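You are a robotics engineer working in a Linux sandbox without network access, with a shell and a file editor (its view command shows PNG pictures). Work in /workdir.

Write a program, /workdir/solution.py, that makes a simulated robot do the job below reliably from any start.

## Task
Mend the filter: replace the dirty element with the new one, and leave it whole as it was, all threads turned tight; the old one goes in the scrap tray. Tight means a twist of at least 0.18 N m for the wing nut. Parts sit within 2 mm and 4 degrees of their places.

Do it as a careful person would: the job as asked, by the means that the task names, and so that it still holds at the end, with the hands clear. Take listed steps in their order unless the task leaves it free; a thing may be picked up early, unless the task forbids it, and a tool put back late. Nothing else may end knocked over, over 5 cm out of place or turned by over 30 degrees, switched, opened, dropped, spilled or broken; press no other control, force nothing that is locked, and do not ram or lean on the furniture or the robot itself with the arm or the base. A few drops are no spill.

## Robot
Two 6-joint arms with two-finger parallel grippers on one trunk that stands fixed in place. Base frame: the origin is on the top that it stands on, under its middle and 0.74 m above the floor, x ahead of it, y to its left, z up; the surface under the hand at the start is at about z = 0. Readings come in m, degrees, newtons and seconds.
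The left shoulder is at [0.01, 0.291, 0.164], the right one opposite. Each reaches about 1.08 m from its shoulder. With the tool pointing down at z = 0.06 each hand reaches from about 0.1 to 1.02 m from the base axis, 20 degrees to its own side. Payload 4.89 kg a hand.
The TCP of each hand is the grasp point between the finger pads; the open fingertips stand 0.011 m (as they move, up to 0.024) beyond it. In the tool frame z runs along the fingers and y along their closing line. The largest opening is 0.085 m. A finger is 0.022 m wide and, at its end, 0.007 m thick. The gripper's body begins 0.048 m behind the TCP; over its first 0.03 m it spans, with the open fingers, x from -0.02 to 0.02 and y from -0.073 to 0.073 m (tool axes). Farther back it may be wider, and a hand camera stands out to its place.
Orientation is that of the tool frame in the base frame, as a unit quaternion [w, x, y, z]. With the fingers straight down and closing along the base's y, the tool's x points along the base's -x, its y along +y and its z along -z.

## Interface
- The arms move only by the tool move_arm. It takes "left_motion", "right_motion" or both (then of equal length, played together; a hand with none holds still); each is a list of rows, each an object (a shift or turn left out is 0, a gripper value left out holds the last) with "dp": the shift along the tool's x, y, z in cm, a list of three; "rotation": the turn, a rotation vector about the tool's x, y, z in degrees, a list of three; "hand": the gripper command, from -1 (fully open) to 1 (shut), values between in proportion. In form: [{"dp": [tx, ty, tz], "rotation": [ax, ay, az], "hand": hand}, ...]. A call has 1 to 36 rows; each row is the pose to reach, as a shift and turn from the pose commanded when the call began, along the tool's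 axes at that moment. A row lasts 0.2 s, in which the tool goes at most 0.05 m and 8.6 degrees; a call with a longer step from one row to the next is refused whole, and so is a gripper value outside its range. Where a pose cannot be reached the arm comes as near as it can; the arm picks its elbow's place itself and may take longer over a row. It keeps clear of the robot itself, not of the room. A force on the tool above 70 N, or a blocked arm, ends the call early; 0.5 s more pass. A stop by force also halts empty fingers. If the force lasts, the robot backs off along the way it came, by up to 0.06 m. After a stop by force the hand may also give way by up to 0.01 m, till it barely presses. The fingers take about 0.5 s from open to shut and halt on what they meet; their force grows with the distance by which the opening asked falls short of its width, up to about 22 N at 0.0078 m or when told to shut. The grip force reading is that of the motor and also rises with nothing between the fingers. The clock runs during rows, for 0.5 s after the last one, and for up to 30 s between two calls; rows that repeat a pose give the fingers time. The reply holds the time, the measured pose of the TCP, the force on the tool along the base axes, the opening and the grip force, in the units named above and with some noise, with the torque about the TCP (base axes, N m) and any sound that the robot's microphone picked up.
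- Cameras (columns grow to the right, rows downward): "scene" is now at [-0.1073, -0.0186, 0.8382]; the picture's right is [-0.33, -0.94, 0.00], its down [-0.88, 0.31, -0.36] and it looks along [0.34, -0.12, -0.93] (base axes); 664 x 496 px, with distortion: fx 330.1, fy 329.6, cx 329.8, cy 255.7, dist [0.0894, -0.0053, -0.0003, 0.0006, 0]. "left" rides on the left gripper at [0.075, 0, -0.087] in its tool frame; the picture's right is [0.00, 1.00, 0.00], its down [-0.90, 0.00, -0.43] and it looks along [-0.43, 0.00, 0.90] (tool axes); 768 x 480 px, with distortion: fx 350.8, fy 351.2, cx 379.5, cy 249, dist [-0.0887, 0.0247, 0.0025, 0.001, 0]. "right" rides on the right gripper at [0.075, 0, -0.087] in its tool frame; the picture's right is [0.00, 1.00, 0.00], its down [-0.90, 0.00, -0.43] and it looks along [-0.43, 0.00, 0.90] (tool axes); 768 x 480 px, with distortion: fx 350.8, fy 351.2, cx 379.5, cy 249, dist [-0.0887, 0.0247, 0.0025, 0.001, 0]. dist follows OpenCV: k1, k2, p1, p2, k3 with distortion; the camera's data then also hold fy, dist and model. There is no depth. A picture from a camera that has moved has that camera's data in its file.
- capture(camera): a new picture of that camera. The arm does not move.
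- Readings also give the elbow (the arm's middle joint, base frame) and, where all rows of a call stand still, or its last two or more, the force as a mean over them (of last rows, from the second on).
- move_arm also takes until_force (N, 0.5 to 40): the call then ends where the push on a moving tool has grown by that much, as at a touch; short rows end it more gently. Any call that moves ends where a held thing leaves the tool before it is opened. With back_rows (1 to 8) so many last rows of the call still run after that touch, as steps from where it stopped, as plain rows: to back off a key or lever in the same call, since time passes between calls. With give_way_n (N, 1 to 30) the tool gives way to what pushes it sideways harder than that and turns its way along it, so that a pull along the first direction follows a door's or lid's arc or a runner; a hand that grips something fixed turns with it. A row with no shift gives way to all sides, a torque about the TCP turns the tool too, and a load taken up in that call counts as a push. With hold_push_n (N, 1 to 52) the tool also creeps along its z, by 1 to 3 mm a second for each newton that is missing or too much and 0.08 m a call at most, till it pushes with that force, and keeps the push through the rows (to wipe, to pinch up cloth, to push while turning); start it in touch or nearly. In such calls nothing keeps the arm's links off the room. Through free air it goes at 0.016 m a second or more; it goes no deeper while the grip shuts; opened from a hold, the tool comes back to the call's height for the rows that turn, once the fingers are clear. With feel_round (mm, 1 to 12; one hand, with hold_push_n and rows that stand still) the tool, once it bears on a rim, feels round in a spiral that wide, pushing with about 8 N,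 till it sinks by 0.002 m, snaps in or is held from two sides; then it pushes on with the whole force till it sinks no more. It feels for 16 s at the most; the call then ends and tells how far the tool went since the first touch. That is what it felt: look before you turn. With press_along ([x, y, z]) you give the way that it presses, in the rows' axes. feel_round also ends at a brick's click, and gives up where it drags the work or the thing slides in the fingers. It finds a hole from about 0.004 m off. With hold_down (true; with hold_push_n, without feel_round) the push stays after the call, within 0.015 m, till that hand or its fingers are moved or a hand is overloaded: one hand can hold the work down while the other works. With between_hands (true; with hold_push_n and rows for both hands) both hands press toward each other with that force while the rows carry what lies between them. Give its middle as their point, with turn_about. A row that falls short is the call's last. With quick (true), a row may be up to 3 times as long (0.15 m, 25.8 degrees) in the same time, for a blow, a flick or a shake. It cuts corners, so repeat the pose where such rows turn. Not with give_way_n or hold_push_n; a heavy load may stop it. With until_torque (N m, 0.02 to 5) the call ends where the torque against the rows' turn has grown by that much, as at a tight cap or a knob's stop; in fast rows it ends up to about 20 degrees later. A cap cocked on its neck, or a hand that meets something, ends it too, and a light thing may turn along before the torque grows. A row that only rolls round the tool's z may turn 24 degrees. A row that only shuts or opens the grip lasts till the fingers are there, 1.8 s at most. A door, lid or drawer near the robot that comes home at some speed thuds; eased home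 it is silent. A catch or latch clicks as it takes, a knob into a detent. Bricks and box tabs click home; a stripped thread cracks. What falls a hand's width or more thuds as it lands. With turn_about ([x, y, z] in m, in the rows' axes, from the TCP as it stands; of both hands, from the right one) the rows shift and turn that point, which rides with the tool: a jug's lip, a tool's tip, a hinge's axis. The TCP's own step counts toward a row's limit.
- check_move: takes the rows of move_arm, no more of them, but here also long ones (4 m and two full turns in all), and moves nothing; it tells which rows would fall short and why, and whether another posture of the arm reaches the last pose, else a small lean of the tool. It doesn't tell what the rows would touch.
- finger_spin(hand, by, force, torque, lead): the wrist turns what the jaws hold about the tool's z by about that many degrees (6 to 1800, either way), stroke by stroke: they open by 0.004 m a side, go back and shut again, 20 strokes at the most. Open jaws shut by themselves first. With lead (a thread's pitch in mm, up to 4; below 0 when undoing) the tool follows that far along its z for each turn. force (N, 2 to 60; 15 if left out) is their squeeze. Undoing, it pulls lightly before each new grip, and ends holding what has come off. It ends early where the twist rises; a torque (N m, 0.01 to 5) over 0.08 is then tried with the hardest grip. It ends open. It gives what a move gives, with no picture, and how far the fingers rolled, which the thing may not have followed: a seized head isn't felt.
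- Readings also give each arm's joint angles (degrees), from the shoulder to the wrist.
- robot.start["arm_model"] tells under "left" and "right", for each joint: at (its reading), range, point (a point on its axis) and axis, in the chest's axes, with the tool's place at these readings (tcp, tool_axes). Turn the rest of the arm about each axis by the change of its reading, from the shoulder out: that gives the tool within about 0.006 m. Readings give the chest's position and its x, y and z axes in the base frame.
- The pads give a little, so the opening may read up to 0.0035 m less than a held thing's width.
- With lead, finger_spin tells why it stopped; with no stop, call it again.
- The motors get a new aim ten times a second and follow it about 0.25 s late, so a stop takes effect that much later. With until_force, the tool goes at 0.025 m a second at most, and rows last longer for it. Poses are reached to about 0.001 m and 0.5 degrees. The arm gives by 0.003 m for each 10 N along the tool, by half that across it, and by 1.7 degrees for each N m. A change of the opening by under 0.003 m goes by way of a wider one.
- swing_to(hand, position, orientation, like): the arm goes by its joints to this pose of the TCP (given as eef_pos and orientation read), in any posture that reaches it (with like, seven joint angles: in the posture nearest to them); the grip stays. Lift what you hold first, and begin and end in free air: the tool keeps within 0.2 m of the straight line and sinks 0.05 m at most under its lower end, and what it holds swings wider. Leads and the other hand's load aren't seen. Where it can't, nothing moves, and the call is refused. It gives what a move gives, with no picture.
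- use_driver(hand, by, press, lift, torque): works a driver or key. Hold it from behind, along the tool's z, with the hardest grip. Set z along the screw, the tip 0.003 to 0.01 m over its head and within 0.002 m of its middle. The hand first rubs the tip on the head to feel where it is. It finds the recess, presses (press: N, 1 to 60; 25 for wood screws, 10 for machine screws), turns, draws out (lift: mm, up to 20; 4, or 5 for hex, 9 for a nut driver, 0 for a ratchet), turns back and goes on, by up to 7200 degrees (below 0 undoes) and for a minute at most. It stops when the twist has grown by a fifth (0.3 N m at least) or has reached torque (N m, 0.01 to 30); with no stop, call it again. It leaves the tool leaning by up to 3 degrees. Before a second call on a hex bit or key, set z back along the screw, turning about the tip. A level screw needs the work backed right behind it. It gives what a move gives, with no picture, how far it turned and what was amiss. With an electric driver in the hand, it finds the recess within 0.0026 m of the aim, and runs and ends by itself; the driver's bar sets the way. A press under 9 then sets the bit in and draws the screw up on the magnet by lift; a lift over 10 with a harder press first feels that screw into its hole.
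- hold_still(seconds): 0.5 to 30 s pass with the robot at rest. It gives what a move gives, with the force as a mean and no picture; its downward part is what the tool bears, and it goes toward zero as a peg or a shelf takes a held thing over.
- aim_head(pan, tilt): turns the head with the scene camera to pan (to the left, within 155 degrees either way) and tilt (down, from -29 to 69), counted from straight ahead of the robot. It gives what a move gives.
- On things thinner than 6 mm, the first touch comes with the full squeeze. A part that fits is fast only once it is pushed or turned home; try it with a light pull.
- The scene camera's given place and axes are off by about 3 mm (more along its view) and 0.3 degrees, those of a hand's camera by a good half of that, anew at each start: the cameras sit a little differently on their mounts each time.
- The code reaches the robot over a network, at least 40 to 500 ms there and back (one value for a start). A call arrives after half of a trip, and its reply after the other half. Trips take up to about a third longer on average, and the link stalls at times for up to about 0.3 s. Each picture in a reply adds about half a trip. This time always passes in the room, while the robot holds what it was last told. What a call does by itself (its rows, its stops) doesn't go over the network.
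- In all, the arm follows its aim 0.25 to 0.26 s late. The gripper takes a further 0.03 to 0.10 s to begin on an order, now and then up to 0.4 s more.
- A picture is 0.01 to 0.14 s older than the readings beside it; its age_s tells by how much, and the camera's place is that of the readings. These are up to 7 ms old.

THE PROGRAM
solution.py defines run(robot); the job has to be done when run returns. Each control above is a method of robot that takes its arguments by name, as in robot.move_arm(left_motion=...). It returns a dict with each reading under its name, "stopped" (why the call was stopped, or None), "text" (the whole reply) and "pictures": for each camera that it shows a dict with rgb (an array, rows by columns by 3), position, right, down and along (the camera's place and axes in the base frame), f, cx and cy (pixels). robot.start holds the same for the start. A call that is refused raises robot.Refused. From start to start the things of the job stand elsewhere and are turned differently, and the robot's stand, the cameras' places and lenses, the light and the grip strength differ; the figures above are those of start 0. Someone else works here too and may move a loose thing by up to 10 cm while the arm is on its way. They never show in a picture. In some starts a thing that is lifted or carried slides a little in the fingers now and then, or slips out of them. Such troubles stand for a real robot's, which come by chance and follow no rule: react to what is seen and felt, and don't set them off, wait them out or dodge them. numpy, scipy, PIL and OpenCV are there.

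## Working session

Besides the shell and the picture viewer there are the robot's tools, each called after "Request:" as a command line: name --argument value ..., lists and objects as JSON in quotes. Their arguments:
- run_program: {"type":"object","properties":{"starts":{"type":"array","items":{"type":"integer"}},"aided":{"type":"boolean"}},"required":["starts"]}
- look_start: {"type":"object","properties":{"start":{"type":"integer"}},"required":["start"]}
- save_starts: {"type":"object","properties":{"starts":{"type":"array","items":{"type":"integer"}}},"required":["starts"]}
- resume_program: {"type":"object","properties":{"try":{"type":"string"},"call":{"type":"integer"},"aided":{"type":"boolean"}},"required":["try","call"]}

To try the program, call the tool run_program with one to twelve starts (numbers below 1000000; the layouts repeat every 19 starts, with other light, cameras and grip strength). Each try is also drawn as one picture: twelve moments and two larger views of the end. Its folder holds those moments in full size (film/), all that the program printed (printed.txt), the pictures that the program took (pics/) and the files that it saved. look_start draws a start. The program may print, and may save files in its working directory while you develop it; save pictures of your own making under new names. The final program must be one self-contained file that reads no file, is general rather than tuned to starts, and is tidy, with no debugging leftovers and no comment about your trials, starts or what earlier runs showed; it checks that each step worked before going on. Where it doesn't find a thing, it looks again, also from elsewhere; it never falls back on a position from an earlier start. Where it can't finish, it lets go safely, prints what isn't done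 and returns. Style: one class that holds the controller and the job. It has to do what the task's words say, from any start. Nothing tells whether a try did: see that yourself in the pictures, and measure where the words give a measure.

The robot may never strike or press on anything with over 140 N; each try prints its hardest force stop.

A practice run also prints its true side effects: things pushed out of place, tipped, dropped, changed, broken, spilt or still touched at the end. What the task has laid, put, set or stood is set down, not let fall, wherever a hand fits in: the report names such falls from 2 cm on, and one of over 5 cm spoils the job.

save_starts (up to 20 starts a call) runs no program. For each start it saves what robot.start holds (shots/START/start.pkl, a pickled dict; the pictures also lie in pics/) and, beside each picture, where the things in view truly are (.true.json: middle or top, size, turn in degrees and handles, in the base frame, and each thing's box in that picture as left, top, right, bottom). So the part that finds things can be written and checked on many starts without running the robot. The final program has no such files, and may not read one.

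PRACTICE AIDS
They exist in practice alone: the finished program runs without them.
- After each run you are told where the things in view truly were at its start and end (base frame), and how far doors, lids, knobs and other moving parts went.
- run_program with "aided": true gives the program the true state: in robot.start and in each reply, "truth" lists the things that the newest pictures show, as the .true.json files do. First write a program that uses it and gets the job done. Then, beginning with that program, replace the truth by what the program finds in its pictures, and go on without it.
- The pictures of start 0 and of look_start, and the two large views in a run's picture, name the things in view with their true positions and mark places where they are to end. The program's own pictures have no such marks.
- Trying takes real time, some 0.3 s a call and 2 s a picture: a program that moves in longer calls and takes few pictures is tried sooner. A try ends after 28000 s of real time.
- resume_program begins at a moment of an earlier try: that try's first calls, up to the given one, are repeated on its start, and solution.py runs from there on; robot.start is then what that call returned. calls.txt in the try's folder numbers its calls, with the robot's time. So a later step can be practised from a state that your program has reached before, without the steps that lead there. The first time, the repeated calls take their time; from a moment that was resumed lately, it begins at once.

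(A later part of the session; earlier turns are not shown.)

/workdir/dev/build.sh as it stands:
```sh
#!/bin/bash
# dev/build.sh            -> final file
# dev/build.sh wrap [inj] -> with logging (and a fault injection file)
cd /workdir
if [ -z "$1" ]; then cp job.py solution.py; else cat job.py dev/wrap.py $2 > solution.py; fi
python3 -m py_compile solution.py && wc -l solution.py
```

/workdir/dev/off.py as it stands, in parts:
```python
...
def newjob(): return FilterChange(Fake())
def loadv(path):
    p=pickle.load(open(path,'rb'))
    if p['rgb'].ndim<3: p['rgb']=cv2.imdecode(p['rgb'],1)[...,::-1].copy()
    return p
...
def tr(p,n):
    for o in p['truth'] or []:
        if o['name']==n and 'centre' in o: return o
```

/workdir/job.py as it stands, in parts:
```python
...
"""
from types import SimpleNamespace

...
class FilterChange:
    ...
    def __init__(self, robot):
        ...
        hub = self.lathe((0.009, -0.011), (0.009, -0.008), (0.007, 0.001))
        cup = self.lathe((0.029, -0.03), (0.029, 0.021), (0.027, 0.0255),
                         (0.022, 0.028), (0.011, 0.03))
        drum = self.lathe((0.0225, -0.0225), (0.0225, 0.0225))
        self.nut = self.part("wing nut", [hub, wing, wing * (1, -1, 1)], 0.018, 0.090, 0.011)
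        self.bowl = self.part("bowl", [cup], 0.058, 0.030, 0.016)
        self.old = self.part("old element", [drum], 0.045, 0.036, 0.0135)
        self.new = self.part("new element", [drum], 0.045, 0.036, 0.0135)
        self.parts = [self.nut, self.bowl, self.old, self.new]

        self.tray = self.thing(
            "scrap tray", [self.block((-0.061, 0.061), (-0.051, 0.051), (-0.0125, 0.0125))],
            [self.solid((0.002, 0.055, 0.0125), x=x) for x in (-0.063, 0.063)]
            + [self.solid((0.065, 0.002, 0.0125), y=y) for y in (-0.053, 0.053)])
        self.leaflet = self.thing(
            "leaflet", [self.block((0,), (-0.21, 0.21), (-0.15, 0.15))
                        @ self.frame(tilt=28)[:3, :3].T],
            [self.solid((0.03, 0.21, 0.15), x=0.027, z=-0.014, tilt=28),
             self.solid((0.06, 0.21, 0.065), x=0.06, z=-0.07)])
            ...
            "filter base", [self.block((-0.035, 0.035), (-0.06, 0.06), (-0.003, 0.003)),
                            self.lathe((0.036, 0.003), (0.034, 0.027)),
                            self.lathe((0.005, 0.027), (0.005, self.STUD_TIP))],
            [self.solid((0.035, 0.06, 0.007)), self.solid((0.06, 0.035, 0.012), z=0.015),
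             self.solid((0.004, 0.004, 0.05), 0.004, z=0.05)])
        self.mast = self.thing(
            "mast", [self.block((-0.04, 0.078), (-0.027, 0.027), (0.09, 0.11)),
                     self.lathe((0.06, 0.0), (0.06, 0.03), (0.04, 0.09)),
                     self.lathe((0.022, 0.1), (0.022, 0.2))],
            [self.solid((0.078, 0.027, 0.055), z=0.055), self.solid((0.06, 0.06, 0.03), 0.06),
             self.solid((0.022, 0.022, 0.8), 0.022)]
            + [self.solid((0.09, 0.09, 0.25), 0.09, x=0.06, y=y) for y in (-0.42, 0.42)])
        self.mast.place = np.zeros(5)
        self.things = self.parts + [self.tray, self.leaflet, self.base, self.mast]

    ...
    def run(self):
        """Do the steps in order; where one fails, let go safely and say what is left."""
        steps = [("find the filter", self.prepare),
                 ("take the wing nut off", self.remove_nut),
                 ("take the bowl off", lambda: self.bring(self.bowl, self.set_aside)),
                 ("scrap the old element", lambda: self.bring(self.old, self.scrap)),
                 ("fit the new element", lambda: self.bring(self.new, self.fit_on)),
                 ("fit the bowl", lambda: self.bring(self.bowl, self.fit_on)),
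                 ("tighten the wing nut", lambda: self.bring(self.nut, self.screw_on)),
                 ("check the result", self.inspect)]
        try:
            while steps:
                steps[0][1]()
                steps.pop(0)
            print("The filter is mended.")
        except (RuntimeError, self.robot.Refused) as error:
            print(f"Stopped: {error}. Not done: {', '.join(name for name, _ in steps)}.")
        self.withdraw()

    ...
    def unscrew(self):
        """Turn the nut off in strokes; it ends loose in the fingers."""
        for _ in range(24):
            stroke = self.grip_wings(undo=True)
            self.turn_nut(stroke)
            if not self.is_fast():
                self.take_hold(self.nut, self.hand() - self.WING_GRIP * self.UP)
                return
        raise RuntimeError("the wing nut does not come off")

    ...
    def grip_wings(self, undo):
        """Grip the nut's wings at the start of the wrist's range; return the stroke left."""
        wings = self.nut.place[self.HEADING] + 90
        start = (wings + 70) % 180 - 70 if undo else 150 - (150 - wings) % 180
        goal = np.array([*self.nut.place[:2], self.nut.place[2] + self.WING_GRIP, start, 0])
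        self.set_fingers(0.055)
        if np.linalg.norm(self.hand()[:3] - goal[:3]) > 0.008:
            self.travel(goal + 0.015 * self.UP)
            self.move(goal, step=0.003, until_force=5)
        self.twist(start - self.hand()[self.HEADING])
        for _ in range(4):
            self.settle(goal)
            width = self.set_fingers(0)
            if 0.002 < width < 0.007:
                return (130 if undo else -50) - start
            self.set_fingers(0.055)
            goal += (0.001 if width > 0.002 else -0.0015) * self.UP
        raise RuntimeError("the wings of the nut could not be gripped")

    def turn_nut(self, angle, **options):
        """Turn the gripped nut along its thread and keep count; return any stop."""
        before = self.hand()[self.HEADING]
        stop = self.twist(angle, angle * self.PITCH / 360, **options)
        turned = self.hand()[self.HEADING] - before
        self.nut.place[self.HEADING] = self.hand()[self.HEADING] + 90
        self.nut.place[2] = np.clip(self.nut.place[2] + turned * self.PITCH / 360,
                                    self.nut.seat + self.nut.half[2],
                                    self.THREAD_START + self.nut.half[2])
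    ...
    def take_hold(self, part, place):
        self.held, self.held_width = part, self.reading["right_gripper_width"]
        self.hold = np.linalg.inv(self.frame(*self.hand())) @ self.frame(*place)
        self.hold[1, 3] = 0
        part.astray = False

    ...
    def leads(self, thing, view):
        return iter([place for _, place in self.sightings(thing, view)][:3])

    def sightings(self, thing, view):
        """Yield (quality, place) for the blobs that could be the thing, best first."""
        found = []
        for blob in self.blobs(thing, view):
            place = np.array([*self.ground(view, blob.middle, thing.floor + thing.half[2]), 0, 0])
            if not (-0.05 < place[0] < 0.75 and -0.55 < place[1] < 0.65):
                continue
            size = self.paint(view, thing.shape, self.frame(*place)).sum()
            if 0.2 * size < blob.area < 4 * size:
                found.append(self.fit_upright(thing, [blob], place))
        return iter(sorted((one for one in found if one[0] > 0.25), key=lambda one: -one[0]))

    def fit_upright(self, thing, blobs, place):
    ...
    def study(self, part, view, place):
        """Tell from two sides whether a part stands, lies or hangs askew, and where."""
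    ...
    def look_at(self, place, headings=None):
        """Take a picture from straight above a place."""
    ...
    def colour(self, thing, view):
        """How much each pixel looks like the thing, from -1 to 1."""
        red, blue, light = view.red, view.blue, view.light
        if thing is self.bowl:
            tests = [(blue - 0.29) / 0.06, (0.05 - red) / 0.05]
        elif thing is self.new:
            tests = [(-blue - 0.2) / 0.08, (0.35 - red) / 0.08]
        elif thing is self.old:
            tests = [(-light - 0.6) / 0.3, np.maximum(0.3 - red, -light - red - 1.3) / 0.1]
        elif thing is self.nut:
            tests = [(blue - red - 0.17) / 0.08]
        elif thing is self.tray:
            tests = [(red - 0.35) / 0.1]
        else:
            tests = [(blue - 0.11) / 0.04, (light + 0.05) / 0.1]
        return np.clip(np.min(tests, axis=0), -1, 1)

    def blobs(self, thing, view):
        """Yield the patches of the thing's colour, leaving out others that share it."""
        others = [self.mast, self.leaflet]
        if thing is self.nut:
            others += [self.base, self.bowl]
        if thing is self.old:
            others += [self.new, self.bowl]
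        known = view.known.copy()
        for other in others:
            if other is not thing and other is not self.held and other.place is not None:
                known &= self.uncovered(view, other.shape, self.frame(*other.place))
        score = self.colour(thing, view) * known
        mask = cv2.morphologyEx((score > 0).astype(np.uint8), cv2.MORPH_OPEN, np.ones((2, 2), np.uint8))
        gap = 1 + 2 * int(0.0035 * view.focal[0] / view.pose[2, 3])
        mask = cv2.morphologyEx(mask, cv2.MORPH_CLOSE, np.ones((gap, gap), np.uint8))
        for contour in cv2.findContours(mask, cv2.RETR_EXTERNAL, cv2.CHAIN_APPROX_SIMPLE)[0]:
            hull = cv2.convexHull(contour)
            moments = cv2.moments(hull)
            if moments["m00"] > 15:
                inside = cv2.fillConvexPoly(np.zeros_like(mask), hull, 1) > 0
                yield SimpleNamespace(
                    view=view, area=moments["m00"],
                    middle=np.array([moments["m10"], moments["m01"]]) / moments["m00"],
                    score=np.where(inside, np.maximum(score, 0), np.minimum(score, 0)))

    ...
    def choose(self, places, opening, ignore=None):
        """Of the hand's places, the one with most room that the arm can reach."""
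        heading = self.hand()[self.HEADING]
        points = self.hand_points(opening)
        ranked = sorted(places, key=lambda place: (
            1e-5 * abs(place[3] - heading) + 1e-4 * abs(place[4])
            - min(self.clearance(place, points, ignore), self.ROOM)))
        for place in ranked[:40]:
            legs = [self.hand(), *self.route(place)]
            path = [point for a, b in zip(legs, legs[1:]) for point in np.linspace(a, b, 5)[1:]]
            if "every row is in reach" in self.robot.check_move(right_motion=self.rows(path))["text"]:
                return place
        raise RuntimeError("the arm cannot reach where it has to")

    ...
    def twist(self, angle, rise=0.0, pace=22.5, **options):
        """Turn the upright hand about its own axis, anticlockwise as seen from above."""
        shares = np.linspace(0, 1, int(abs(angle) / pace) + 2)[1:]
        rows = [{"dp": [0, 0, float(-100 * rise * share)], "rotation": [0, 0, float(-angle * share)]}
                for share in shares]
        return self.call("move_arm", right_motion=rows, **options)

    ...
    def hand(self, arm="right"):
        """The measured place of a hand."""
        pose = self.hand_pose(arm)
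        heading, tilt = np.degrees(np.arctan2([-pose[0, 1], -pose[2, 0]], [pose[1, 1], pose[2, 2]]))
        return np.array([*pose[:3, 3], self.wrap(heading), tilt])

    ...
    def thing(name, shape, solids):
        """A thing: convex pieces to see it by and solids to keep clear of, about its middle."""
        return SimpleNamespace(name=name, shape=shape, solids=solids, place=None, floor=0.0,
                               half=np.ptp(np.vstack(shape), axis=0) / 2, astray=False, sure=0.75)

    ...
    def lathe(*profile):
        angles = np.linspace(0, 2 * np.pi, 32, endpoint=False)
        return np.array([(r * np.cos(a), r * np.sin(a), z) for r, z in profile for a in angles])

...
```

View /workdir/tmp/a.png

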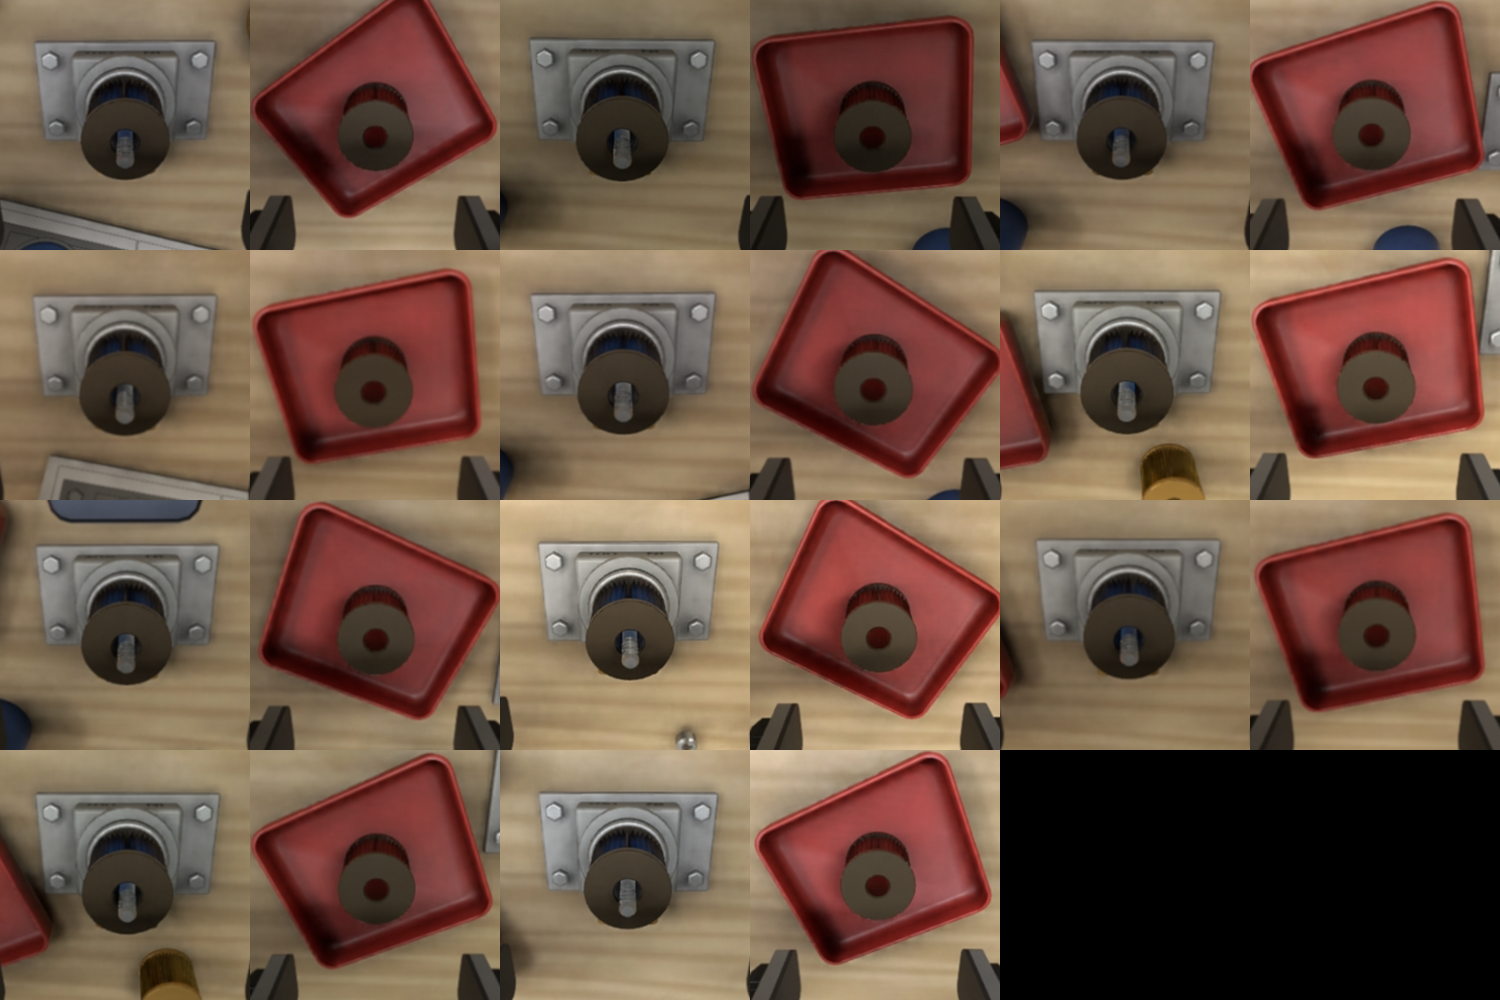

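```bash
cd /workdir && python3 - <<'EOF'
s=open('job.py').read()
def rep(a,b,n=1):
    global s
    assert s.count(a)==n,(a,s.count(a))
    s=s.replace(a,b)
rep('''            tests = [(-light - 0.6) / 0.3, np.maximum(0.3 - red, -light - red - 1.3) / 0.1]
''','''            shade, dull = -light - red, (0.3 - red) / 0.1
            pale = np.minimum((shade - 0.3) / 0.15, 0)
            in_tray = np.any([blob.inside for blob in self.blobs(self.tray, view)], axis=0)
            tests = [np.where(in_tray, np.maximum(dull, pale),
                              np.minimum(dull, pale + np.maximum((shade - 0.65) / 0.2, 0)))]
''')
rep('''            if moments["m00"] > 15:
                inside = cv2.fillConvexPoly(np.zeros_like(mask), hull, 1) > 0
                yield SimpleNamespace(
                    view=view, area=moments["m00"],
''','''            if moments["m00"] > 15:
                inside = cv2.fillConvexPoly(np.zeros_like(mask), hull, 1) > 0
                yield SimpleNamespace(
                    view=view, area=moments["m00"], inside=inside,
''')
rep('''            if 0.2 * size < blob.area < 4 * size:
''','''            if 0.15 * size < blob.score.clip(0).sum() and blob.area < 4 * size:
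''')
rep('''                     self.lathe((0.022, 0.1), (0.022, 0.2))],
''','''                     self.lathe((0.022, 0.1), (0.022, 0.2))]
            + [self.lathe((0.09, 0.0), (0.09, 0.1)) + (0.06, y, 0) for y in (-0.42, 0.42)],
''')
rep('''            for _ in range(4):
                view = self.look_at(guess)
                found = next(self.sightings(thing, view), None)
                if found is None:
                    break
                quality, place = found
                centred = np.linalg.norm(place[:2] - guess[:2]) < 0.02
                guess = place
                if centred:
                    if thing in self.parts and (thing.astray or quality < thing.sure):
                        quality, place = self.study(thing, view, place)
                    if quality > thing.sure - 0.2:
                        thing.place = place
                        return True
                    break
        return False
''','''            with suppress(LookupError):
                quality, place = self.examine(thing, guess)
                if quality > 0.6:
                    thing.place = place
                    return True
        return False

    def examine(self, thing, guess):
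        """Follow a guess until the thing is right under the hand; return (quality, place)."""
        for _ in range(3):
            view = self.look_at(guess)
            quality, place = max(self.sightings(thing, view), default=(0, guess), key=lambda one: (
                one[0] - 2 * np.linalg.norm(one[1][:2] - guess[:2])))
            if np.linalg.norm(place[:2] - guess[:2]) < 0.02:
                if quality and thing in self.parts and (thing.astray or quality < thing.sure):
                    return self.study(thing, view, place)
                return quality, place
            guess = place
        return 0, guess
''')
rep('''        return iter([place for _, place in self.sightings(thing, view)][:3])
''','''        return iter([place for _, place in self.sightings(thing, view)[:3]])
''')
rep('''"""Yield (quality, place) for the blobs''','''"""List (quality, place) for the blobs''')
rep('''        return iter(sorted((one for one in found if one[0] > 0.25), key=lambda one: -one[0]))
''','''        return sorted((one for one in found if one[0] > 0.25), key=lambda one: -one[0])
''')
rep('raise RuntimeError("the arm cannot reach where it has to")','raise LookupError("the arm cannot reach where it has to")')
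rep('except (RuntimeError, self.robot.Refused) as error:','except (RuntimeError, LookupError, self.robot.Refused) as error:',2)
rep('from types import SimpleNamespace','from contextlib import suppress\nfrom types import SimpleNamespace')
rep('''                self.take_hold(self.nut, self.hand() - self.WING_GRIP * self.UP)
''','''                self.take_hold(self.nut, self.hand() + (0, 0, -self.WING_GRIP, 90, 0))
''')
rep('''        self.twist(start - self.hand()[self.HEADING])
''','''        if abs(start - self.hand()[self.HEADING]) > 1:
            self.twist(start - self.hand()[self.HEADING])
''')
rep('''        self.parts = [self.nut, self.bowl, self.old, self.new]
''','''        self.parts = [self.nut, self.bowl, self.old, self.new]
        self.bowl.sure = self.new.sure = 0.88
''')
open('job.py','w').write(s)
EOF
cat > dev/t3.py <<'EOF'
from off import *
import os
fs=['runs/009_start12/v009.pkl']+['runs/007_start%d/d_set.pkl'%s for s in (0,2,3,4,7,9,10,12,13,14,15,16)]
for f in fs:
    if not os.path.exists(f): continue
    j=newjob(); p=loadv(f); v=view(j,p); o=tr(p,'dirty element')
    print(f,o['centre'],[(round(q,2),pl[:2]) for q,pl in j.sightings(j.old,v)])
EOF
python3 dev/t3.py; dev/build.sh wrap
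```

```text
runs/009_start12/v009.pkl [0.103, -0.15, 0.027] [(np.float64(0.9), array([ 0.1008, -0.1487])), (np.float64(0.41), array([ 0.1595, -0.0273]))]
runs/007_start0/d_set.pkl [0.112, -0.164, 0.027] [(np.float64(1.0), array([ 0.1138, -0.1633])), (np.float64(0.93), array([0.1363, 0.1044])), (np.float64(0.75), array([ 0.4313, -0.0989])), (np.float64(0.7), array([ 0.1697, -0.023 ])), (np.float64(0.65), array([ 0.4341, -0.2346]))]
runs/007_start2/d_set.pkl [0.204, -0.134, 0.027] [(np.float64(1.0), array([ 0.2058, -0.1352])), (np.float64(0.81), array([ 0.4627, -0.1875])), (np.float64(0.77), array([ 0.3453, -0.0796])), (np.float64(0.73), array([0.2259, 0.0263]))]
runs/007_start3/d_set.pkl [0.226, -0.038, 0.027] [(np.float64(1.0), array([ 0.2264, -0.0398])), (np.float64(0.8), array([ 0.4983, -0.0743])), (np.float64(0.77), array([0.2311, 0.0676])), (np.float64(0.65), array([ 0.3463, -0.0093]))]
runs/007_start4/d_set.pkl [0.326, -0.099, 0.027] [(np.float64(1.0), array([ 0.3318, -0.0997])), (np.float64(0.99), array([0.3261, 0.1273])), (np.float64(0.95), array([0.2176, 0.127 ])), (np.float64(0.46), array([0.3825, 0.0776]))]
runs/007_start7/d_set.pkl [0.205, -0.137, 0.027] [(np.float64(1.0), array([ 0.2087, -0.1379])), (np.float64(1.0), array([ 0.5158, -0.1455])), (np.float64(0.8), array([ 0.3584, -0.0759])), (np.float64(0.73), array([0.2294, 0.0254]))]
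runs/007_start9/d_set.pkl [0.278, -0.129, 0.027] [(np.float64(1.0), array([ 0.2809, -0.1283])), (np.float64(1.0), array([ 0.1636, -0.1195])), (np.float64(0.83), array([ 0.5513, -0.1151])), (np.float64(0.56), array([ 0.2426, -0.0244])), (np.float64(0.43), array([0.3328, 0.0223]))]
runs/007_start12/d_set.pkl [0.099, -0.151, 0.027] [(np.float64(1.0), array([ 0.1028, -0.1506])), (np.float64(0.76), array([ 0.2459, -0.1078])), (np.float64(0.57), array([ 0.1298, -0.024 ]))]
runs/007_start13/d_set.pkl [0.16, -0.118, 0.027] [(np.float64(1.0), array([ 0.1616, -0.1159])), (np.float64(1.0), array([0.319 , 0.2395])), (np.float64(0.72), array([0.1791, 0.0814]))]
runs/007_start14/d_set.pkl [0.215, -0.158, 0.027] [(np.float64(1.0), array([ 0.2158, -0.1569])), (np.float64(0.96), array([ 0.4537, -0.0901])), (np.float64(0.92), array([ 0.4573, -0.2293])), (np.float64(0.64), array([ 0.1853, -0.0199]))]
runs/007_start15/d_set.pkl [0.279, -0.033, 0.027] [(np.float64(1.0), array([ 0.2824, -0.0321])), (np.float64(1.0), array([ 0.1633, -0.0387])), (np.float64(0.85), array([ 0.5416, -0.0999])), (np.float64(0.47), array([0.3442, 0.1316])), (np.float64(0.45), array([0.24  , 0.0762]))]
runs/007_start16/d_set.pkl [0.317, -0.125, 0.027] [(np.float64(1.0), array([ 0.3185, -0.124 ])), (np.float64(0.7), array([ 0.5293, -0.0673])), (np.float64(0.63), array([ 0.6354, -0.1825])), (np.float64(0.62), array([0.2466, 0.0272]))]
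992 solution.py
```

Request:
run_program --starts '[12,0,3,9]' --aided true

```text
start 12: the program ran to its end; ended at 553 s after 399 calls; force stops 0; side effects: none; picture: runs/010_start12/film.png
truly, at the start (base frame, m): new element middle [0.098, 0.125, 0.023], turned 69.0 degrees; filter bowl middle [0.135, 0.0, 0.06], turned -90.0 degrees; wing nut middle [0.135, 0.0, 0.101], turned -90.0 degrees; scrap tray top [0.099, -0.152, 0.004], turned -113.0 degrees; leaflet middle [0.423, -0.112, 0.133], turned -75.0 degrees
truly, at the end (base frame, m): filter bowl middle [0.135, 0.0, 0.06], turned -90.0 degrees; wing nut middle [0.135, 0.0, 0.101], turned 88.0 degrees; dirty element middle [0.103, -0.151, 0.027], turned -90.0 degrees; scrap tray top [0.099, -0.152, 0.004], turned -113.0 degrees; scrap tray middle [0.099, -0.152, 0.013], turned -113.0 degrees; leaflet middle [0.423, -0.112, 0.133], turned -75.0 degrees
The filter is mended.
{} pics 23

start 0: the program ran to its end; ended at 658 s after 411 calls; force stops 0; side effects: none; picture: runs/010_start0/film.png
truly, at the start (base frame, m): new element middle [0.136, 0.101, 0.023], turned 9.0 degrees; filter bowl middle [0.185, 0.0, 0.06], turned -90.0 degrees; wing nut middle [0.185, 0.0, 0.101], turned -90.0 degrees; scrap tray top [0.109, -0.164, 0.004], turned -56.0 degrees; leaflet middle [0.42, 0.047, 0.133], turned -107.0 degrees
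truly, at the end (base frame, m): filter bowl middle [0.186, 0.0, 0.06], turned -95.0 degrees; wing nut middle [0.185, 0.0, 0.101], turned 90.0 degrees; dirty element middle [0.105, -0.162, 0.027], turned -90.0 degrees; scrap tray top [0.109, -0.164, 0.004], turned -56.0 degrees; leaflet middle [0.42, 0.047, 0.133], turned -107.0 degrees; scrap tray middle [0.109, -0.164, 0.013], turned -56.0 degrees
The filter is mended.
{'LOST:bowl': 1, 'put_down': 1, 'study:bowl': 1} pics 27

start 3: the program ran to its end; ended at 315 s after 208 calls; force stops 1, the hardest at 77 N; side effects: none; picture: runs/010_start3/film.png
truly, at the start (base frame, m): new element middle [0.217, 0.259, 0.023], turned 114.0 degrees; filter bowl middle [0.235, 0.1, 0.06], turned -90.0 degrees; wing nut middle [0.235, 0.1, 0.101], turned -90.0 degrees; scrap tray top [0.224, -0.038, 0.004], turned -74.0 degrees; leaflet middle [0.525, 0.072, 0.133], turned -86.0 degrees; scrap tray middle [0.224, -0.038, 0.013], turned -74.0 degrees
truly, at the end (base frame, m): new element middle [0.217, 0.259, 0.023], turned 114.0 degrees; filter bowl middle [0.235, 0.1, 0.06], turned -90.0 degrees; wing nut middle [0.235, 0.1, 0.109], turned -52.0 degrees; scrap tray top [0.224, -0.038, 0.004], turned -74.0 degrees; leaflet middle [0.525, 0.071, 0.133], turned -86.0 degrees
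Stopped: the arm was stopped in row 6 (right hand): the force on the tool passed its limit at 77 N (the readings are from after the stop); the commanded pose is now the measured one. Not done: take the wing nut off, take the bowl off, scrap the old element, fit the new element, fit the bowl, tighten the wing nut, check the result.
{'LOST:wing nut': 2, 'locate:wing nut': 1} pics 26

start 9: the program ran to its end; ended at 542 s after 391 calls; force stops 0; side effects: none; picture: runs/010_start9/film.png
truly, at the start (base frame, m): new element middle [0.339, 0.033, 0.023], turned 4.0 degrees; filter bowl middle [0.235, 0.0, 0.06], turned -90.0 degrees; wing nut middle [0.235, 0.0, 0.101], turned -90.0 degrees; scrap tray top [0.276, -0.129, 0.004], turned -78.0 degrees; leaflet middle [0.546, 0.029, 0.133], turned -76.0 degrees
truly, at the end (base frame, m): filter bowl middle [0.235, 0.0, 0.06], turned -55.0 degrees; wing nut middle [0.235, 0.0, 0.101], turned 106.0 degrees; dirty element middle [0.271, -0.124, 0.027], turned -90.0 degrees; scrap tray top [0.276, -0.129, 0.004], turned -78.0 degrees; scrap tray middle [0.276, -0.129, 0.013], turned -78.0 degrees; leaflet middle [0.546, 0.029, 0.133], turned -76.0 degrees
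The filter is mended.
{'LOST:wing nut': 1, 'put_down': 1, 'study:wing nut': 1} pics 27
```

```bash
cd /workdir && grep -n "LOST\|^> \|^< " runs/010_start3/log.txt | head; n=$(grep -n LOST runs/010_start3/log.txt | head -1 | cut -d: -f1); sed -n "$((n-22)),\$p" runs/010_start3/log.txt | grep -v "choose\|fit wing" | cut -c1-190 | head -90
```

```text
1:> prepare 
43:< prepare None
44:> remove_nut 
139:  LOST wing nut
237:   LOST wing nut
312:> withdraw 
314:< withdraw None
315:COUNTS {'LOST:wing nut': 2, 'locate:wing nut': 1}
  . #91 move t160.2 [0.2342 0.1015 0.1342 -50 0] w0.0547 f0 F[0.0, -0.2, 0.1] Tz-0.06   
  . #92 move t161.4 [0.2357 0.0982 0.1332 -49 0] w0.0547 f0 F[0.0, 0.3, -0.2] Tz0.01   
  . #93 move t162.6 [0.2365 0.0990 0.1323 -50 -0] w0.0547 f0 F[0.6, -0.2, -0.8] Tz0.01   
  . #94 move t163.9 [0.2362 0.0987 0.1326 -50 -0] w0.0041 f24 F[-0.3, -1.9, -0.1] Tz-0.02   
  . #95 move t166.3 [0.2340 0.1014 0.1332 130 -0] w0.0041 f24 F[-6.0, 10.0, -0.5] Tz-0.04   
  . #96 move t167.5 [0.2340 0.1014 0.1332 130 -0] w0.0041 f24 F[-0.2, 0.8, -0.3] Tz0.02 {'until_force': 3} stopped in row 2 (right hand): the force on the tool changed by as much as was aske
  . #97 move t168.9 [0.2340 0.1014 0.1332 130 -0] w0.0558 f0 F[0.0, 0.0, 0.3] Tz0.01   
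  . #98 move t171.5 [0.2342 0.1023 0.1333 -50 0] w0.0558 f0 F[-0.2, -0.3, 0.6] Tz0.00   
  . #99 move t172.8 [0.2359 0.0976 0.1329 -50 -0] w0.0558 f0 F[-0.5, 0.0, -0.6] Tz0.01   
  . #100 move t174.0 [0.2358 0.0983 0.1339 -50 -0] w0.0558 f0 F[0.9, 0.1, -0.3] Tz0.01   
  . #101 move t175.4 [0.2362 0.0983 0.1339 -50 0] w0.0039 f24 F[0.1, -0.4, 0.5] Tz0.02   
  . #102 move t177.8 [0.2340 0.1010 0.1346 131 -1] w0.0039 f23 F[-6.7, 11.1, 0.4] Tz-0.02   
  . #103 move t179.0 [0.2341 0.1011 0.1346 131 -1] w0.0039 f24 F[-3.2, 5.0, 0.0] Tz0.00 {'until_force': 3} stopped in row 2 (right hand): the force on the tool changed by as much as was aske
  . #104 move t180.8 [0.2341 0.1010 0.1345 131 -1] w0.0551 f0 F[0.4, 0.1, 0.1] Tz0.00   
  . #105 move t183.5 [0.2380 0.0982 0.1355 -50 0] w0.0551 f0 F[0.5, -0.4, -0.3] Tz-0.03   
  . #106 move t184.7 [0.2360 0.0990 0.1343 -50 -0] w0.0551 f0 F[0.1, 0.5, 0.2] Tz-0.01   
  . #107 move t186.0 [0.2359 0.0988 0.1343 -49 -0] w0.0041 f24 F[-1.5, -0.7, -0.2] Tz-0.02   
  . #108 move t188.4 [0.2342 0.1007 0.1349 130 -0] w0.0041 f24 F[-2.9, 5.4, 0.6] Tz0.02   
  . #109 move t191.0 [0.2347 0.0986 0.1409 130 0] w0.0041 f23 F[0.8, -0.2, -0.1] Tz0.03 {'until_force': 3}  
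 < unscrew None
 > set_aside wing nut
  . #110 move t192.2 [0.2350 0.0988 0.1680 130 0] w0.0000 f20 F[-0.4, 0.5, 0.2] Tz-0.04   
  LOST wing nut
 < set_aside False
 > bring wing nut g
  > fetch wing nut
   > locate wing nut
    . #111 move t193.8 [0.2350 0.0988 0.1678 130 0] w0.0853 f0 F[0.3, -0.2, 0.8] Tz-0.01   
    . #113 move t195.3 [0.2332 0.1002 0.1450 130 0] w0.0853 f0 F[0.2, -0.6, -0.6] Tz0.00   
    . #114 move t196.5 [0.2363 0.0985 0.1452 135 0] w0.0853 f0 F[-0.3, 1.3, 0.2] Tz0.02   
    PIC 6 right new[0.217, 0.259, 0.023] y114 t0; filter[0.235, 0.1, 0.06] y-90 t0; wing[0.235, 0.1, 0.109] y-50 t0; scrap[0.224, -0.038, 0.013] y-74 t0;
    . #117 move t199.0 [0.1798 0.1543 0.1443 135 -0] w0.0853 f0 F[-0.5, 0.3, -0.3] Tz-0.02   
    . #118 move t200.2 [0.1831 0.1541 0.1453 135 0] w0.0853 f0 F[0.4, -0.9, 0.0] Tz0.00   
    PIC 7 right new[0.217, 0.259, 0.023] y114 t0; filter[0.235, 0.1, 0.06] y-90 t0; wing[0.235, 0.1, 0.109] y-50 t0; scrap[0.224, -0.038, 0.013] y-74 t0;
    . #121 move t203.2 [0.2610 0.0476 0.1463 90 -0] w0.0853 f0 F[0.2, -0.2, 0.0] Tz0.01   
    . #122 move t205.2 [0.2610 0.0504 0.3306 90 -0] w0.0853 f0 F[0.9, 0.2, 0.0] Tz-0.02   
    PIC 8 right new[0.217, 0.259, 0.023] y114 t0; filter[0.235, 0.1, 0.06] y-90 t0; wing[0.235, 0.1, 0.109] y-50 t0; scrap[0.224, -0.038, 0.013] y-74 t0;
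    . #125 move t208.4 [0.2612 -0.2009 0.3266 90 0] w0.0853 f0 F[-0.1, -1.1, 0.7] Tz0.01   
    . #126 move t209.5 [0.2591 -0.1999 0.3313 90 0] w0.0853 f0 F[0.2, -1.0, 0.4] Tz-0.04   
    PIC 9 right new[0.217, 0.259, 0.023] y114 t0; filter[0.235, 0.1, 0.06] y-90 t0; wing[0.235, 0.1, 0.109] y-50 t0; scrap[0.224, -0.038, 0.013] y-74 t0;
    . #129 move t213.9 [0.2594 0.3033 0.3316 90 0] w0.0853 f0 F[0.6, -0.5, 0.4] Tz-0.02   
    . #130 move t215.1 [0.2608 0.3001 0.3295 90 0] w0.0853 f0 F[0.6, -0.1, 0.7] Tz0.01   
    PIC 10 right new[0.217, 0.259, 0.023] y114 t0; filter[0.235, 0.1, 0.06] y-90 t0; wing[0.235, 0.1, 0.109] y-50 t0;
    . #133 move t218.1 [0.2626 0.2994 0.1473 90 0] w0.0853 f0 F[-0.5, 0.1, 0.6] Tz-0.04   
    . #134 move t219.5 [0.2067 0.2471 0.1432 90 -0] w0.0853 f0 F[-0.1, 0.5, -1.0] Tz-0.01   
    PIC 11 right new[0.217, 0.259, 0.023] y114 t0; filter[0.235, 0.1, 0.06] y-90 t0; wing[0.235, 0.1, 0.109] y-50 t0; scrap[0.224, -0.038, 0.013] y-74 t0;
    . #137 move t222.6 [0.4203 0.1899 0.1421 90 0] w0.0853 f0 F[-0.1, 0.8, 0.2] Tz-0.01   
    . #138 move t223.7 [0.4233 0.1889 0.1455 90 0] w0.0853 f0 F[0.3, 0.2, 0.1] Tz0.01   
    PIC 12 right new[0.217, 0.259, 0.023] y114 t0; filter[0.235, 0.1, 0.06] y-90 t0; wing[0.235, 0.1, 0.109] y-50 t0; scrap[0.224, -0.038, 0.013] y-74 t0;
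    . #141 move t225.8 [0.4223 0.2015 0.1452 90 0] w0.0853 f0 F[-0.1, -0.1, 0.2] Tz-0.02   
    PIC 13 right new[0.217, 0.259, 0.023] y114 t0; filter[0.235, 0.1, 0.06] y-90 t0; wing[0.235, 0.1, 0.109] y-50 t0; scrap[0.224, -0.038, 0.013] y-74 t0;
    . #144 move t229.3 [0.1009 0.2192 0.1488 90 -0] w0.0853 f0 F[0.3, 0.1, 0.3] Tz0.00   
    . #145 move t231.3 [0.1007 0.2216 0.3274 90 0] w0.0853 f0 F[0.3, 0.3, 0.5] Tz0.01   
    PIC 14 right new[0.217, 0.259, 0.023] y114 t0; filter[0.235, 0.1, 0.06] y-90 t0; wing[0.235, 0.1, 0.109] y-50 t0; scrap[0.224, -0.038, 0.013] y-74 t0;
    . #148 move t235.3 [0.4522 -0.0019 0.3301 90 0] w0.0853 f0 F[-0.1, 0.1, 0.3] Tz0.06   
    . #149 move t236.5 [0.4493 -0.0004 0.3294 90 0] w0.0853 f0 F[0.0, -0.3, -0.3] Tz0.00   
    PIC 15 right new[0.217, 0.259, 0.023] y114 t0; filter[0.235, 0.1, 0.06] y-90 t0; wing[0.235, 0.1, 0.109] y-50 t0; scrap[0.224, -0.038, 0.013] y-74 t0;
    . #151 move t240.3 [0.5168 -0.3179 0.3268 0 0] w0.0853 f0 F[0.1, -0.5, -0.6] Tz0.01   
    . #152 move t241.9 [0.5176 -0.3196 0.4007 -0 0] w0.0853 f0 F[-0.3, 0.6, -0.3] Tz0.04   
    . #153 aim_ t243.1 [0.5176 -0.3195 0.4005 -0 0] w0.0853 f0 F[-0.4, -0.3, 0.0] Tz0.01 {'pan': 0, 'tilt': 66}  
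    PIC 16 scene new[0.217, 0.259, 0.023] y114 t0; filter[0.235, 0.1, 0.06] y-90 t0; wing[0.235, 0.1, 0.109] y-50 t0;
    . #155 move t244.8 [0.5211 -0.3212 0.4003 0 -0] w0.0853 f0 F[0.2, -0.9, 1.3] Tz-0.02   
    . #156 aim_ t246.3 [0.5211 -0.3212 0.4003 0 -0] w0.0853 f0 F[-0.3, -0.5, 1.2] Tz0.01 {'pan': -25, 'tilt': 66}  
    PIC 17 scene new[0.217, 0.259, 0.023] y114 t0; filter[0.235, 0.1, 0.06] y-90 t0; wing[0.235, 0.1, 0.109] y-50 t0;
    . #158 aim_ t248.6 [0.5211 -0.3212 0.4003 0 -0] w0.0853 f0 F[-0.2, 0.5, 0.0] Tz-0.01 {'pan': 25, 'tilt': 66}  
    PIC 18 scene new[0.217, 0.259, 0.023] y114 t0; filter[0.235, 0.1, 0.06] y-90 t0; wing[0.235, 0.1, 0.109] y-50 t0;
   < locate False cpu2.4 [0.2350 0.0988 0.0112 220 0]
   > pick wing nut [0.2364 0.0986 0.1242 -50 0] 0.048 0.018
    . #161 move t250.6 [0.5211 -0.3212 0.4002 0 -0] w0.0483 f0 F[0.8, 0.4, 0.8] Tz-0.02   
    . #162 move t253.0 [0.5221 -0.3254 0.1557 0 -0] w0.0483 f0 F[0.5, 1.0, -0.3] Tz0.02   
    . #163 move t256.6 [0.2363 0.1039 0.1504 -50 -0] w0.0483 f0 F[0.7, -0.5, 0.3] Tz-0.02   
    . #164 move t257.8 [0.2373 0.0967 0.1520 -50 0] w0.0483 f0 F[1.2, -1.1, -0.5] Tz0.01   
    . #165 move t259.0 [0.2358 0.0988 0.1526 -50 0] w0.0483 f0 F[0.4, -0.6, 0.3] Tz0.00   
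    . #166 move t261.6 [0.2362 0.0985 0.1259 -50 0] w0.0483 f0 F[0.1, 0.0, -0.8] Tz0.05 {'until_force': 5}  
    . #167 move t262.8 [0.2358 0.0995 0.1239 -50 0] w0.0483 f0 F[0.1, 0.0, 0.4] Tz-0.03   
    . #168 move t263.9 [0.2363 0.0986 0.1240 -50 0] w0.0483 f0 F[0.1, -0.1, -0.4] Tz-0.02   
    . #169 move t265.2 [0.2363 0.0986 0.1241 -50 0] w0.0182 f27 F[-1.0, 0.1, 0.2] Tz-0.01   
   < pick True
  < fetch True cpu2.6
  > set_aside wing nut
   . #170 move t266.6 [0.2387 0.0990 0.1663 -50 0] w0.0000 f14 F[1.3, -0.7, 0.2] Tz-0.03  stopped in row 3 (right hand): the held thing left the tool; the commanded pose is now the measured 
   LOST wing nut
  < set_aside False
  > fetch wing nut
   > locate wing nut
    . #171 move t268.2 [0.2386 0.0990 0.1662 -50 0] w0.0851 f0 F[0.2, -0.2, 0.8] Tz-0.02   
    . #173 move t269.7 [0.2383 0.1002 0.1450 -45 0] w0.0851 f0 F[-0.1, 0.7, 0.2] Tz0.02   
    PIC 19 right new[0.217, 0.259, 0.023] y114 t0; filter[0.235, 0.1, 0.06] y-90 t0; wing[0.235, 0.1, 0.109] y-52 t0; scrap[0.224, -0.038, 0.013] y-74 t0;
    . #176 move t272.1 [0.2873 0.0420 0.1460 -45 -0] w0.0851 f0 F[0.1, -0.2, 0.0] Tz0.02   
    . #177 move t273.3 [0.2863 0.0436 0.1447 -45 -0] w0.0851 f0 F[-0.4, 0.6, 0.2] Tz-0.01   
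```

```bash
cd /workdir && for s in 0 9; do n=$(grep -n LOST runs/010_start$s/log.txt | head -1 | cut -d: -f1); sed -n "$((n-8)),$((n+25))p" runs/010_start$s/log.txt | grep -v "choose" | cut -c1-230; echo ======; done
```

```text
 > set_aside bowl
  . #123 move t220.7 [0.1837 0.0018 0.1684 135 0] w0.0579 f21 F[0.2, -0.1, -1.3] Tz-0.02   
  . #125 move t223.1 [0.1597 0.1964 0.1658 135 0] w0.0579 f22 F[-0.1, 0.2, -0.9] Tz0.00   
  . #126 move t224.5 [0.1616 0.2005 0.1156 135 0] w0.0579 f22 F[-0.4, -0.7, -1.5] Tz0.01   
  > put_down [0.1606 0.1994 0.0496 135 0]
   . #127 move t227.2 [0.1618 0.2007 0.0837 135 -0] w0.0000 f12 F[0.0, 0.9, 5.6] Tz-0.03 {'until_force': 4} stopped in row 10 (right hand): the force on the tool changed by as much as was asked; the commanded pose now  
   LOST bowl
  < put_down False
  . #128 move t228.4 [0.1619 0.2004 0.0962 135 -0] w0.0000 f18 F[0.1, 0.1, 0.0] Tz0.01  stopped in row 2 (right hand): the held thing left the tool; the commanded pose is now the measured one 
 < set_aside False
 > fetch bowl
  > locate bowl
   . #129 move t230.1 [0.1617 0.2001 0.0952 135 -0] w0.0851 f0 F[0.6, 0.5, 0.3] Tz0.00   
   . #131 move t231.8 [0.1617 0.1994 0.1453 135 -0] w0.0851 f0 F[0.4, 0.2, 0.6] Tz-0.02   
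   PIC 6 right new[0.136, 0.101, 0.023] y9 t0; filter[0.173, 0.214, 0.03] y-96 t0; wing[0.241, 0.14, 0.011] y-45 t0; scrap[0.109, -0.164, 0.013] y-56 t0;
   fit bowl q0.99 [0.1727 0.2151 0.0300 0 0]
   > study bowl <obj> [0.1727 0.2151 0.0300 0 0]
    . #134 move t236.6 [0.1726 0.2161 0.1452 30 -0] w0.0851 f0 F[0.1, 0.2, 0.0] Tz0.01   
    PIC 7 right new[0.136, 0.101, 0.023] y9 t0; filter[0.173, 0.214, 0.03] y-96 t0; wing[0.241, 0.14, 0.011] y-45 t0; dirty[0.185, 0.0, 0.059] y-90 t0; scrap[0.109, -0.164, 0.013] y-56 t0;
   < study (0.9898,[0.1733 0.2150 0.0300 0 0])
  < locate True [0.1733 0.2150 0.0300 0 0]
  > pick bowl [0.1733 0.2150 0.0500 30 0] 0.085 0.058
   . #137 move t240.1 [0.1741 0.2135 0.0916 30 -0] w0.0851 f0 F[0.0, 0.0, 0.3] Tz-0.02   
   > stays bowl 0.005
    PIC 8 right new[0.136, 0.101, 0.023] y9 t0; filter[0.173, 0.214, 0.03] y-96 t0; wing[0.241, 0.14, 0.011] y-45 t0; scrap[0.109, -0.164, 0.013] y-56 t0;
    fit bowl q0.99 [0.1730 0.2151 0.0300 0 0]
======
 > set_aside wing nut
  . #96 move t152.3 [0.2352 -0.0003 0.1683 130 -0] w0.0039 f24 F[0.6, 0.6, -0.3] Tz0.01   
  . #98 move t154.0 [0.2396 0.1402 0.1667 135 0] w0.0039 f24 F[0.1, -0.5, 0.4] Tz0.02   
  . #99 move t155.2 [0.2409 0.1402 0.1018 135 -0] w0.0039 f24 F[-0.7, 0.0, 0.8] Tz0.00   
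  > put_down [0.2400 0.1400 0.0370 135 0]
   . #100 move t158.4 [0.2390 0.1400 0.0530 135 -0] w0.0000 f22 F[-0.9, 0.3, -0.6] Tz0.02 {'until_force': 4} stopped in row 11 (right hand): the held thing left the tool; the commanded pose is now the measured one 
   LOST wing nut
  < put_down False
  . #101 move t159.8 [0.2387 0.1397 0.1694 135 -0] w0.0000 f22 F[-0.4, -0.1, 0.5] Tz-0.02   
 < set_aside False
 > bring wing nut g
  > fetch wing nut
   > locate wing nut
    . #102 move t161.2 [0.2387 0.1396 0.1689 135 -0] w0.0851 f0 F[0.3, 0.0, -0.9] Tz-0.03   
    . #104 move t162.3 [0.2392 0.1404 0.1449 135 -0] w0.0851 f0 F[-0.1, 0.3, -0.1] Tz-0.01   
    PIC 6 right new[0.339, 0.033, 0.023] y4 t0; filter[0.235, 0.0, 0.06] y-90 t0; wing[0.24, 0.14, 0.011] y-45 t0; scrap[0.276, -0.129, 0.013] y-78 t0;
    fit wing nut q0.97 [0.2398 0.1411 0.0112 -135 0]
    fit wing nut q0.97 [0.2398 0.1412 0.0112 45 0]
    fit wing nut q0.97 [0.2398 0.1412 0.0112 45 0]
    fit wing nut q0.89 [0.1729 -0.0712 0.0112 14 0]
    fit wing nut q0.89 [0.1723 -0.0708 0.0112 13 0]
    fit wing nut q0.89 [0.1723 -0.0707 0.0112 12 0]
    fit wing nut q0.32 [0.4362 0.2025 0.0112 -144 0]
    fit wing nut q0.31 [0.4301 0.1978 0.0112 29 0]
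    fit wing nut q0.31 [0.4319 0.2010 0.0112 55 0]
    > study wing nut <obj> [0.2398 0.1411 0.0112 -135 0]
     . #107 move t166.2 [0.2400 0.1413 0.1444 45 -0] w0.0851 f0 F[0.3, 1.2, 0.1] Tz0.01   
     PIC 7 right new[0.339, 0.033, 0.023] y4 t0; filter[0.235, 0.0, 0.06] y-90 t0; wing[0.24, 0.14, 0.011] y-45 t0; scrap[0.276, -0.129, 0.013] y-78 t0;
======
```

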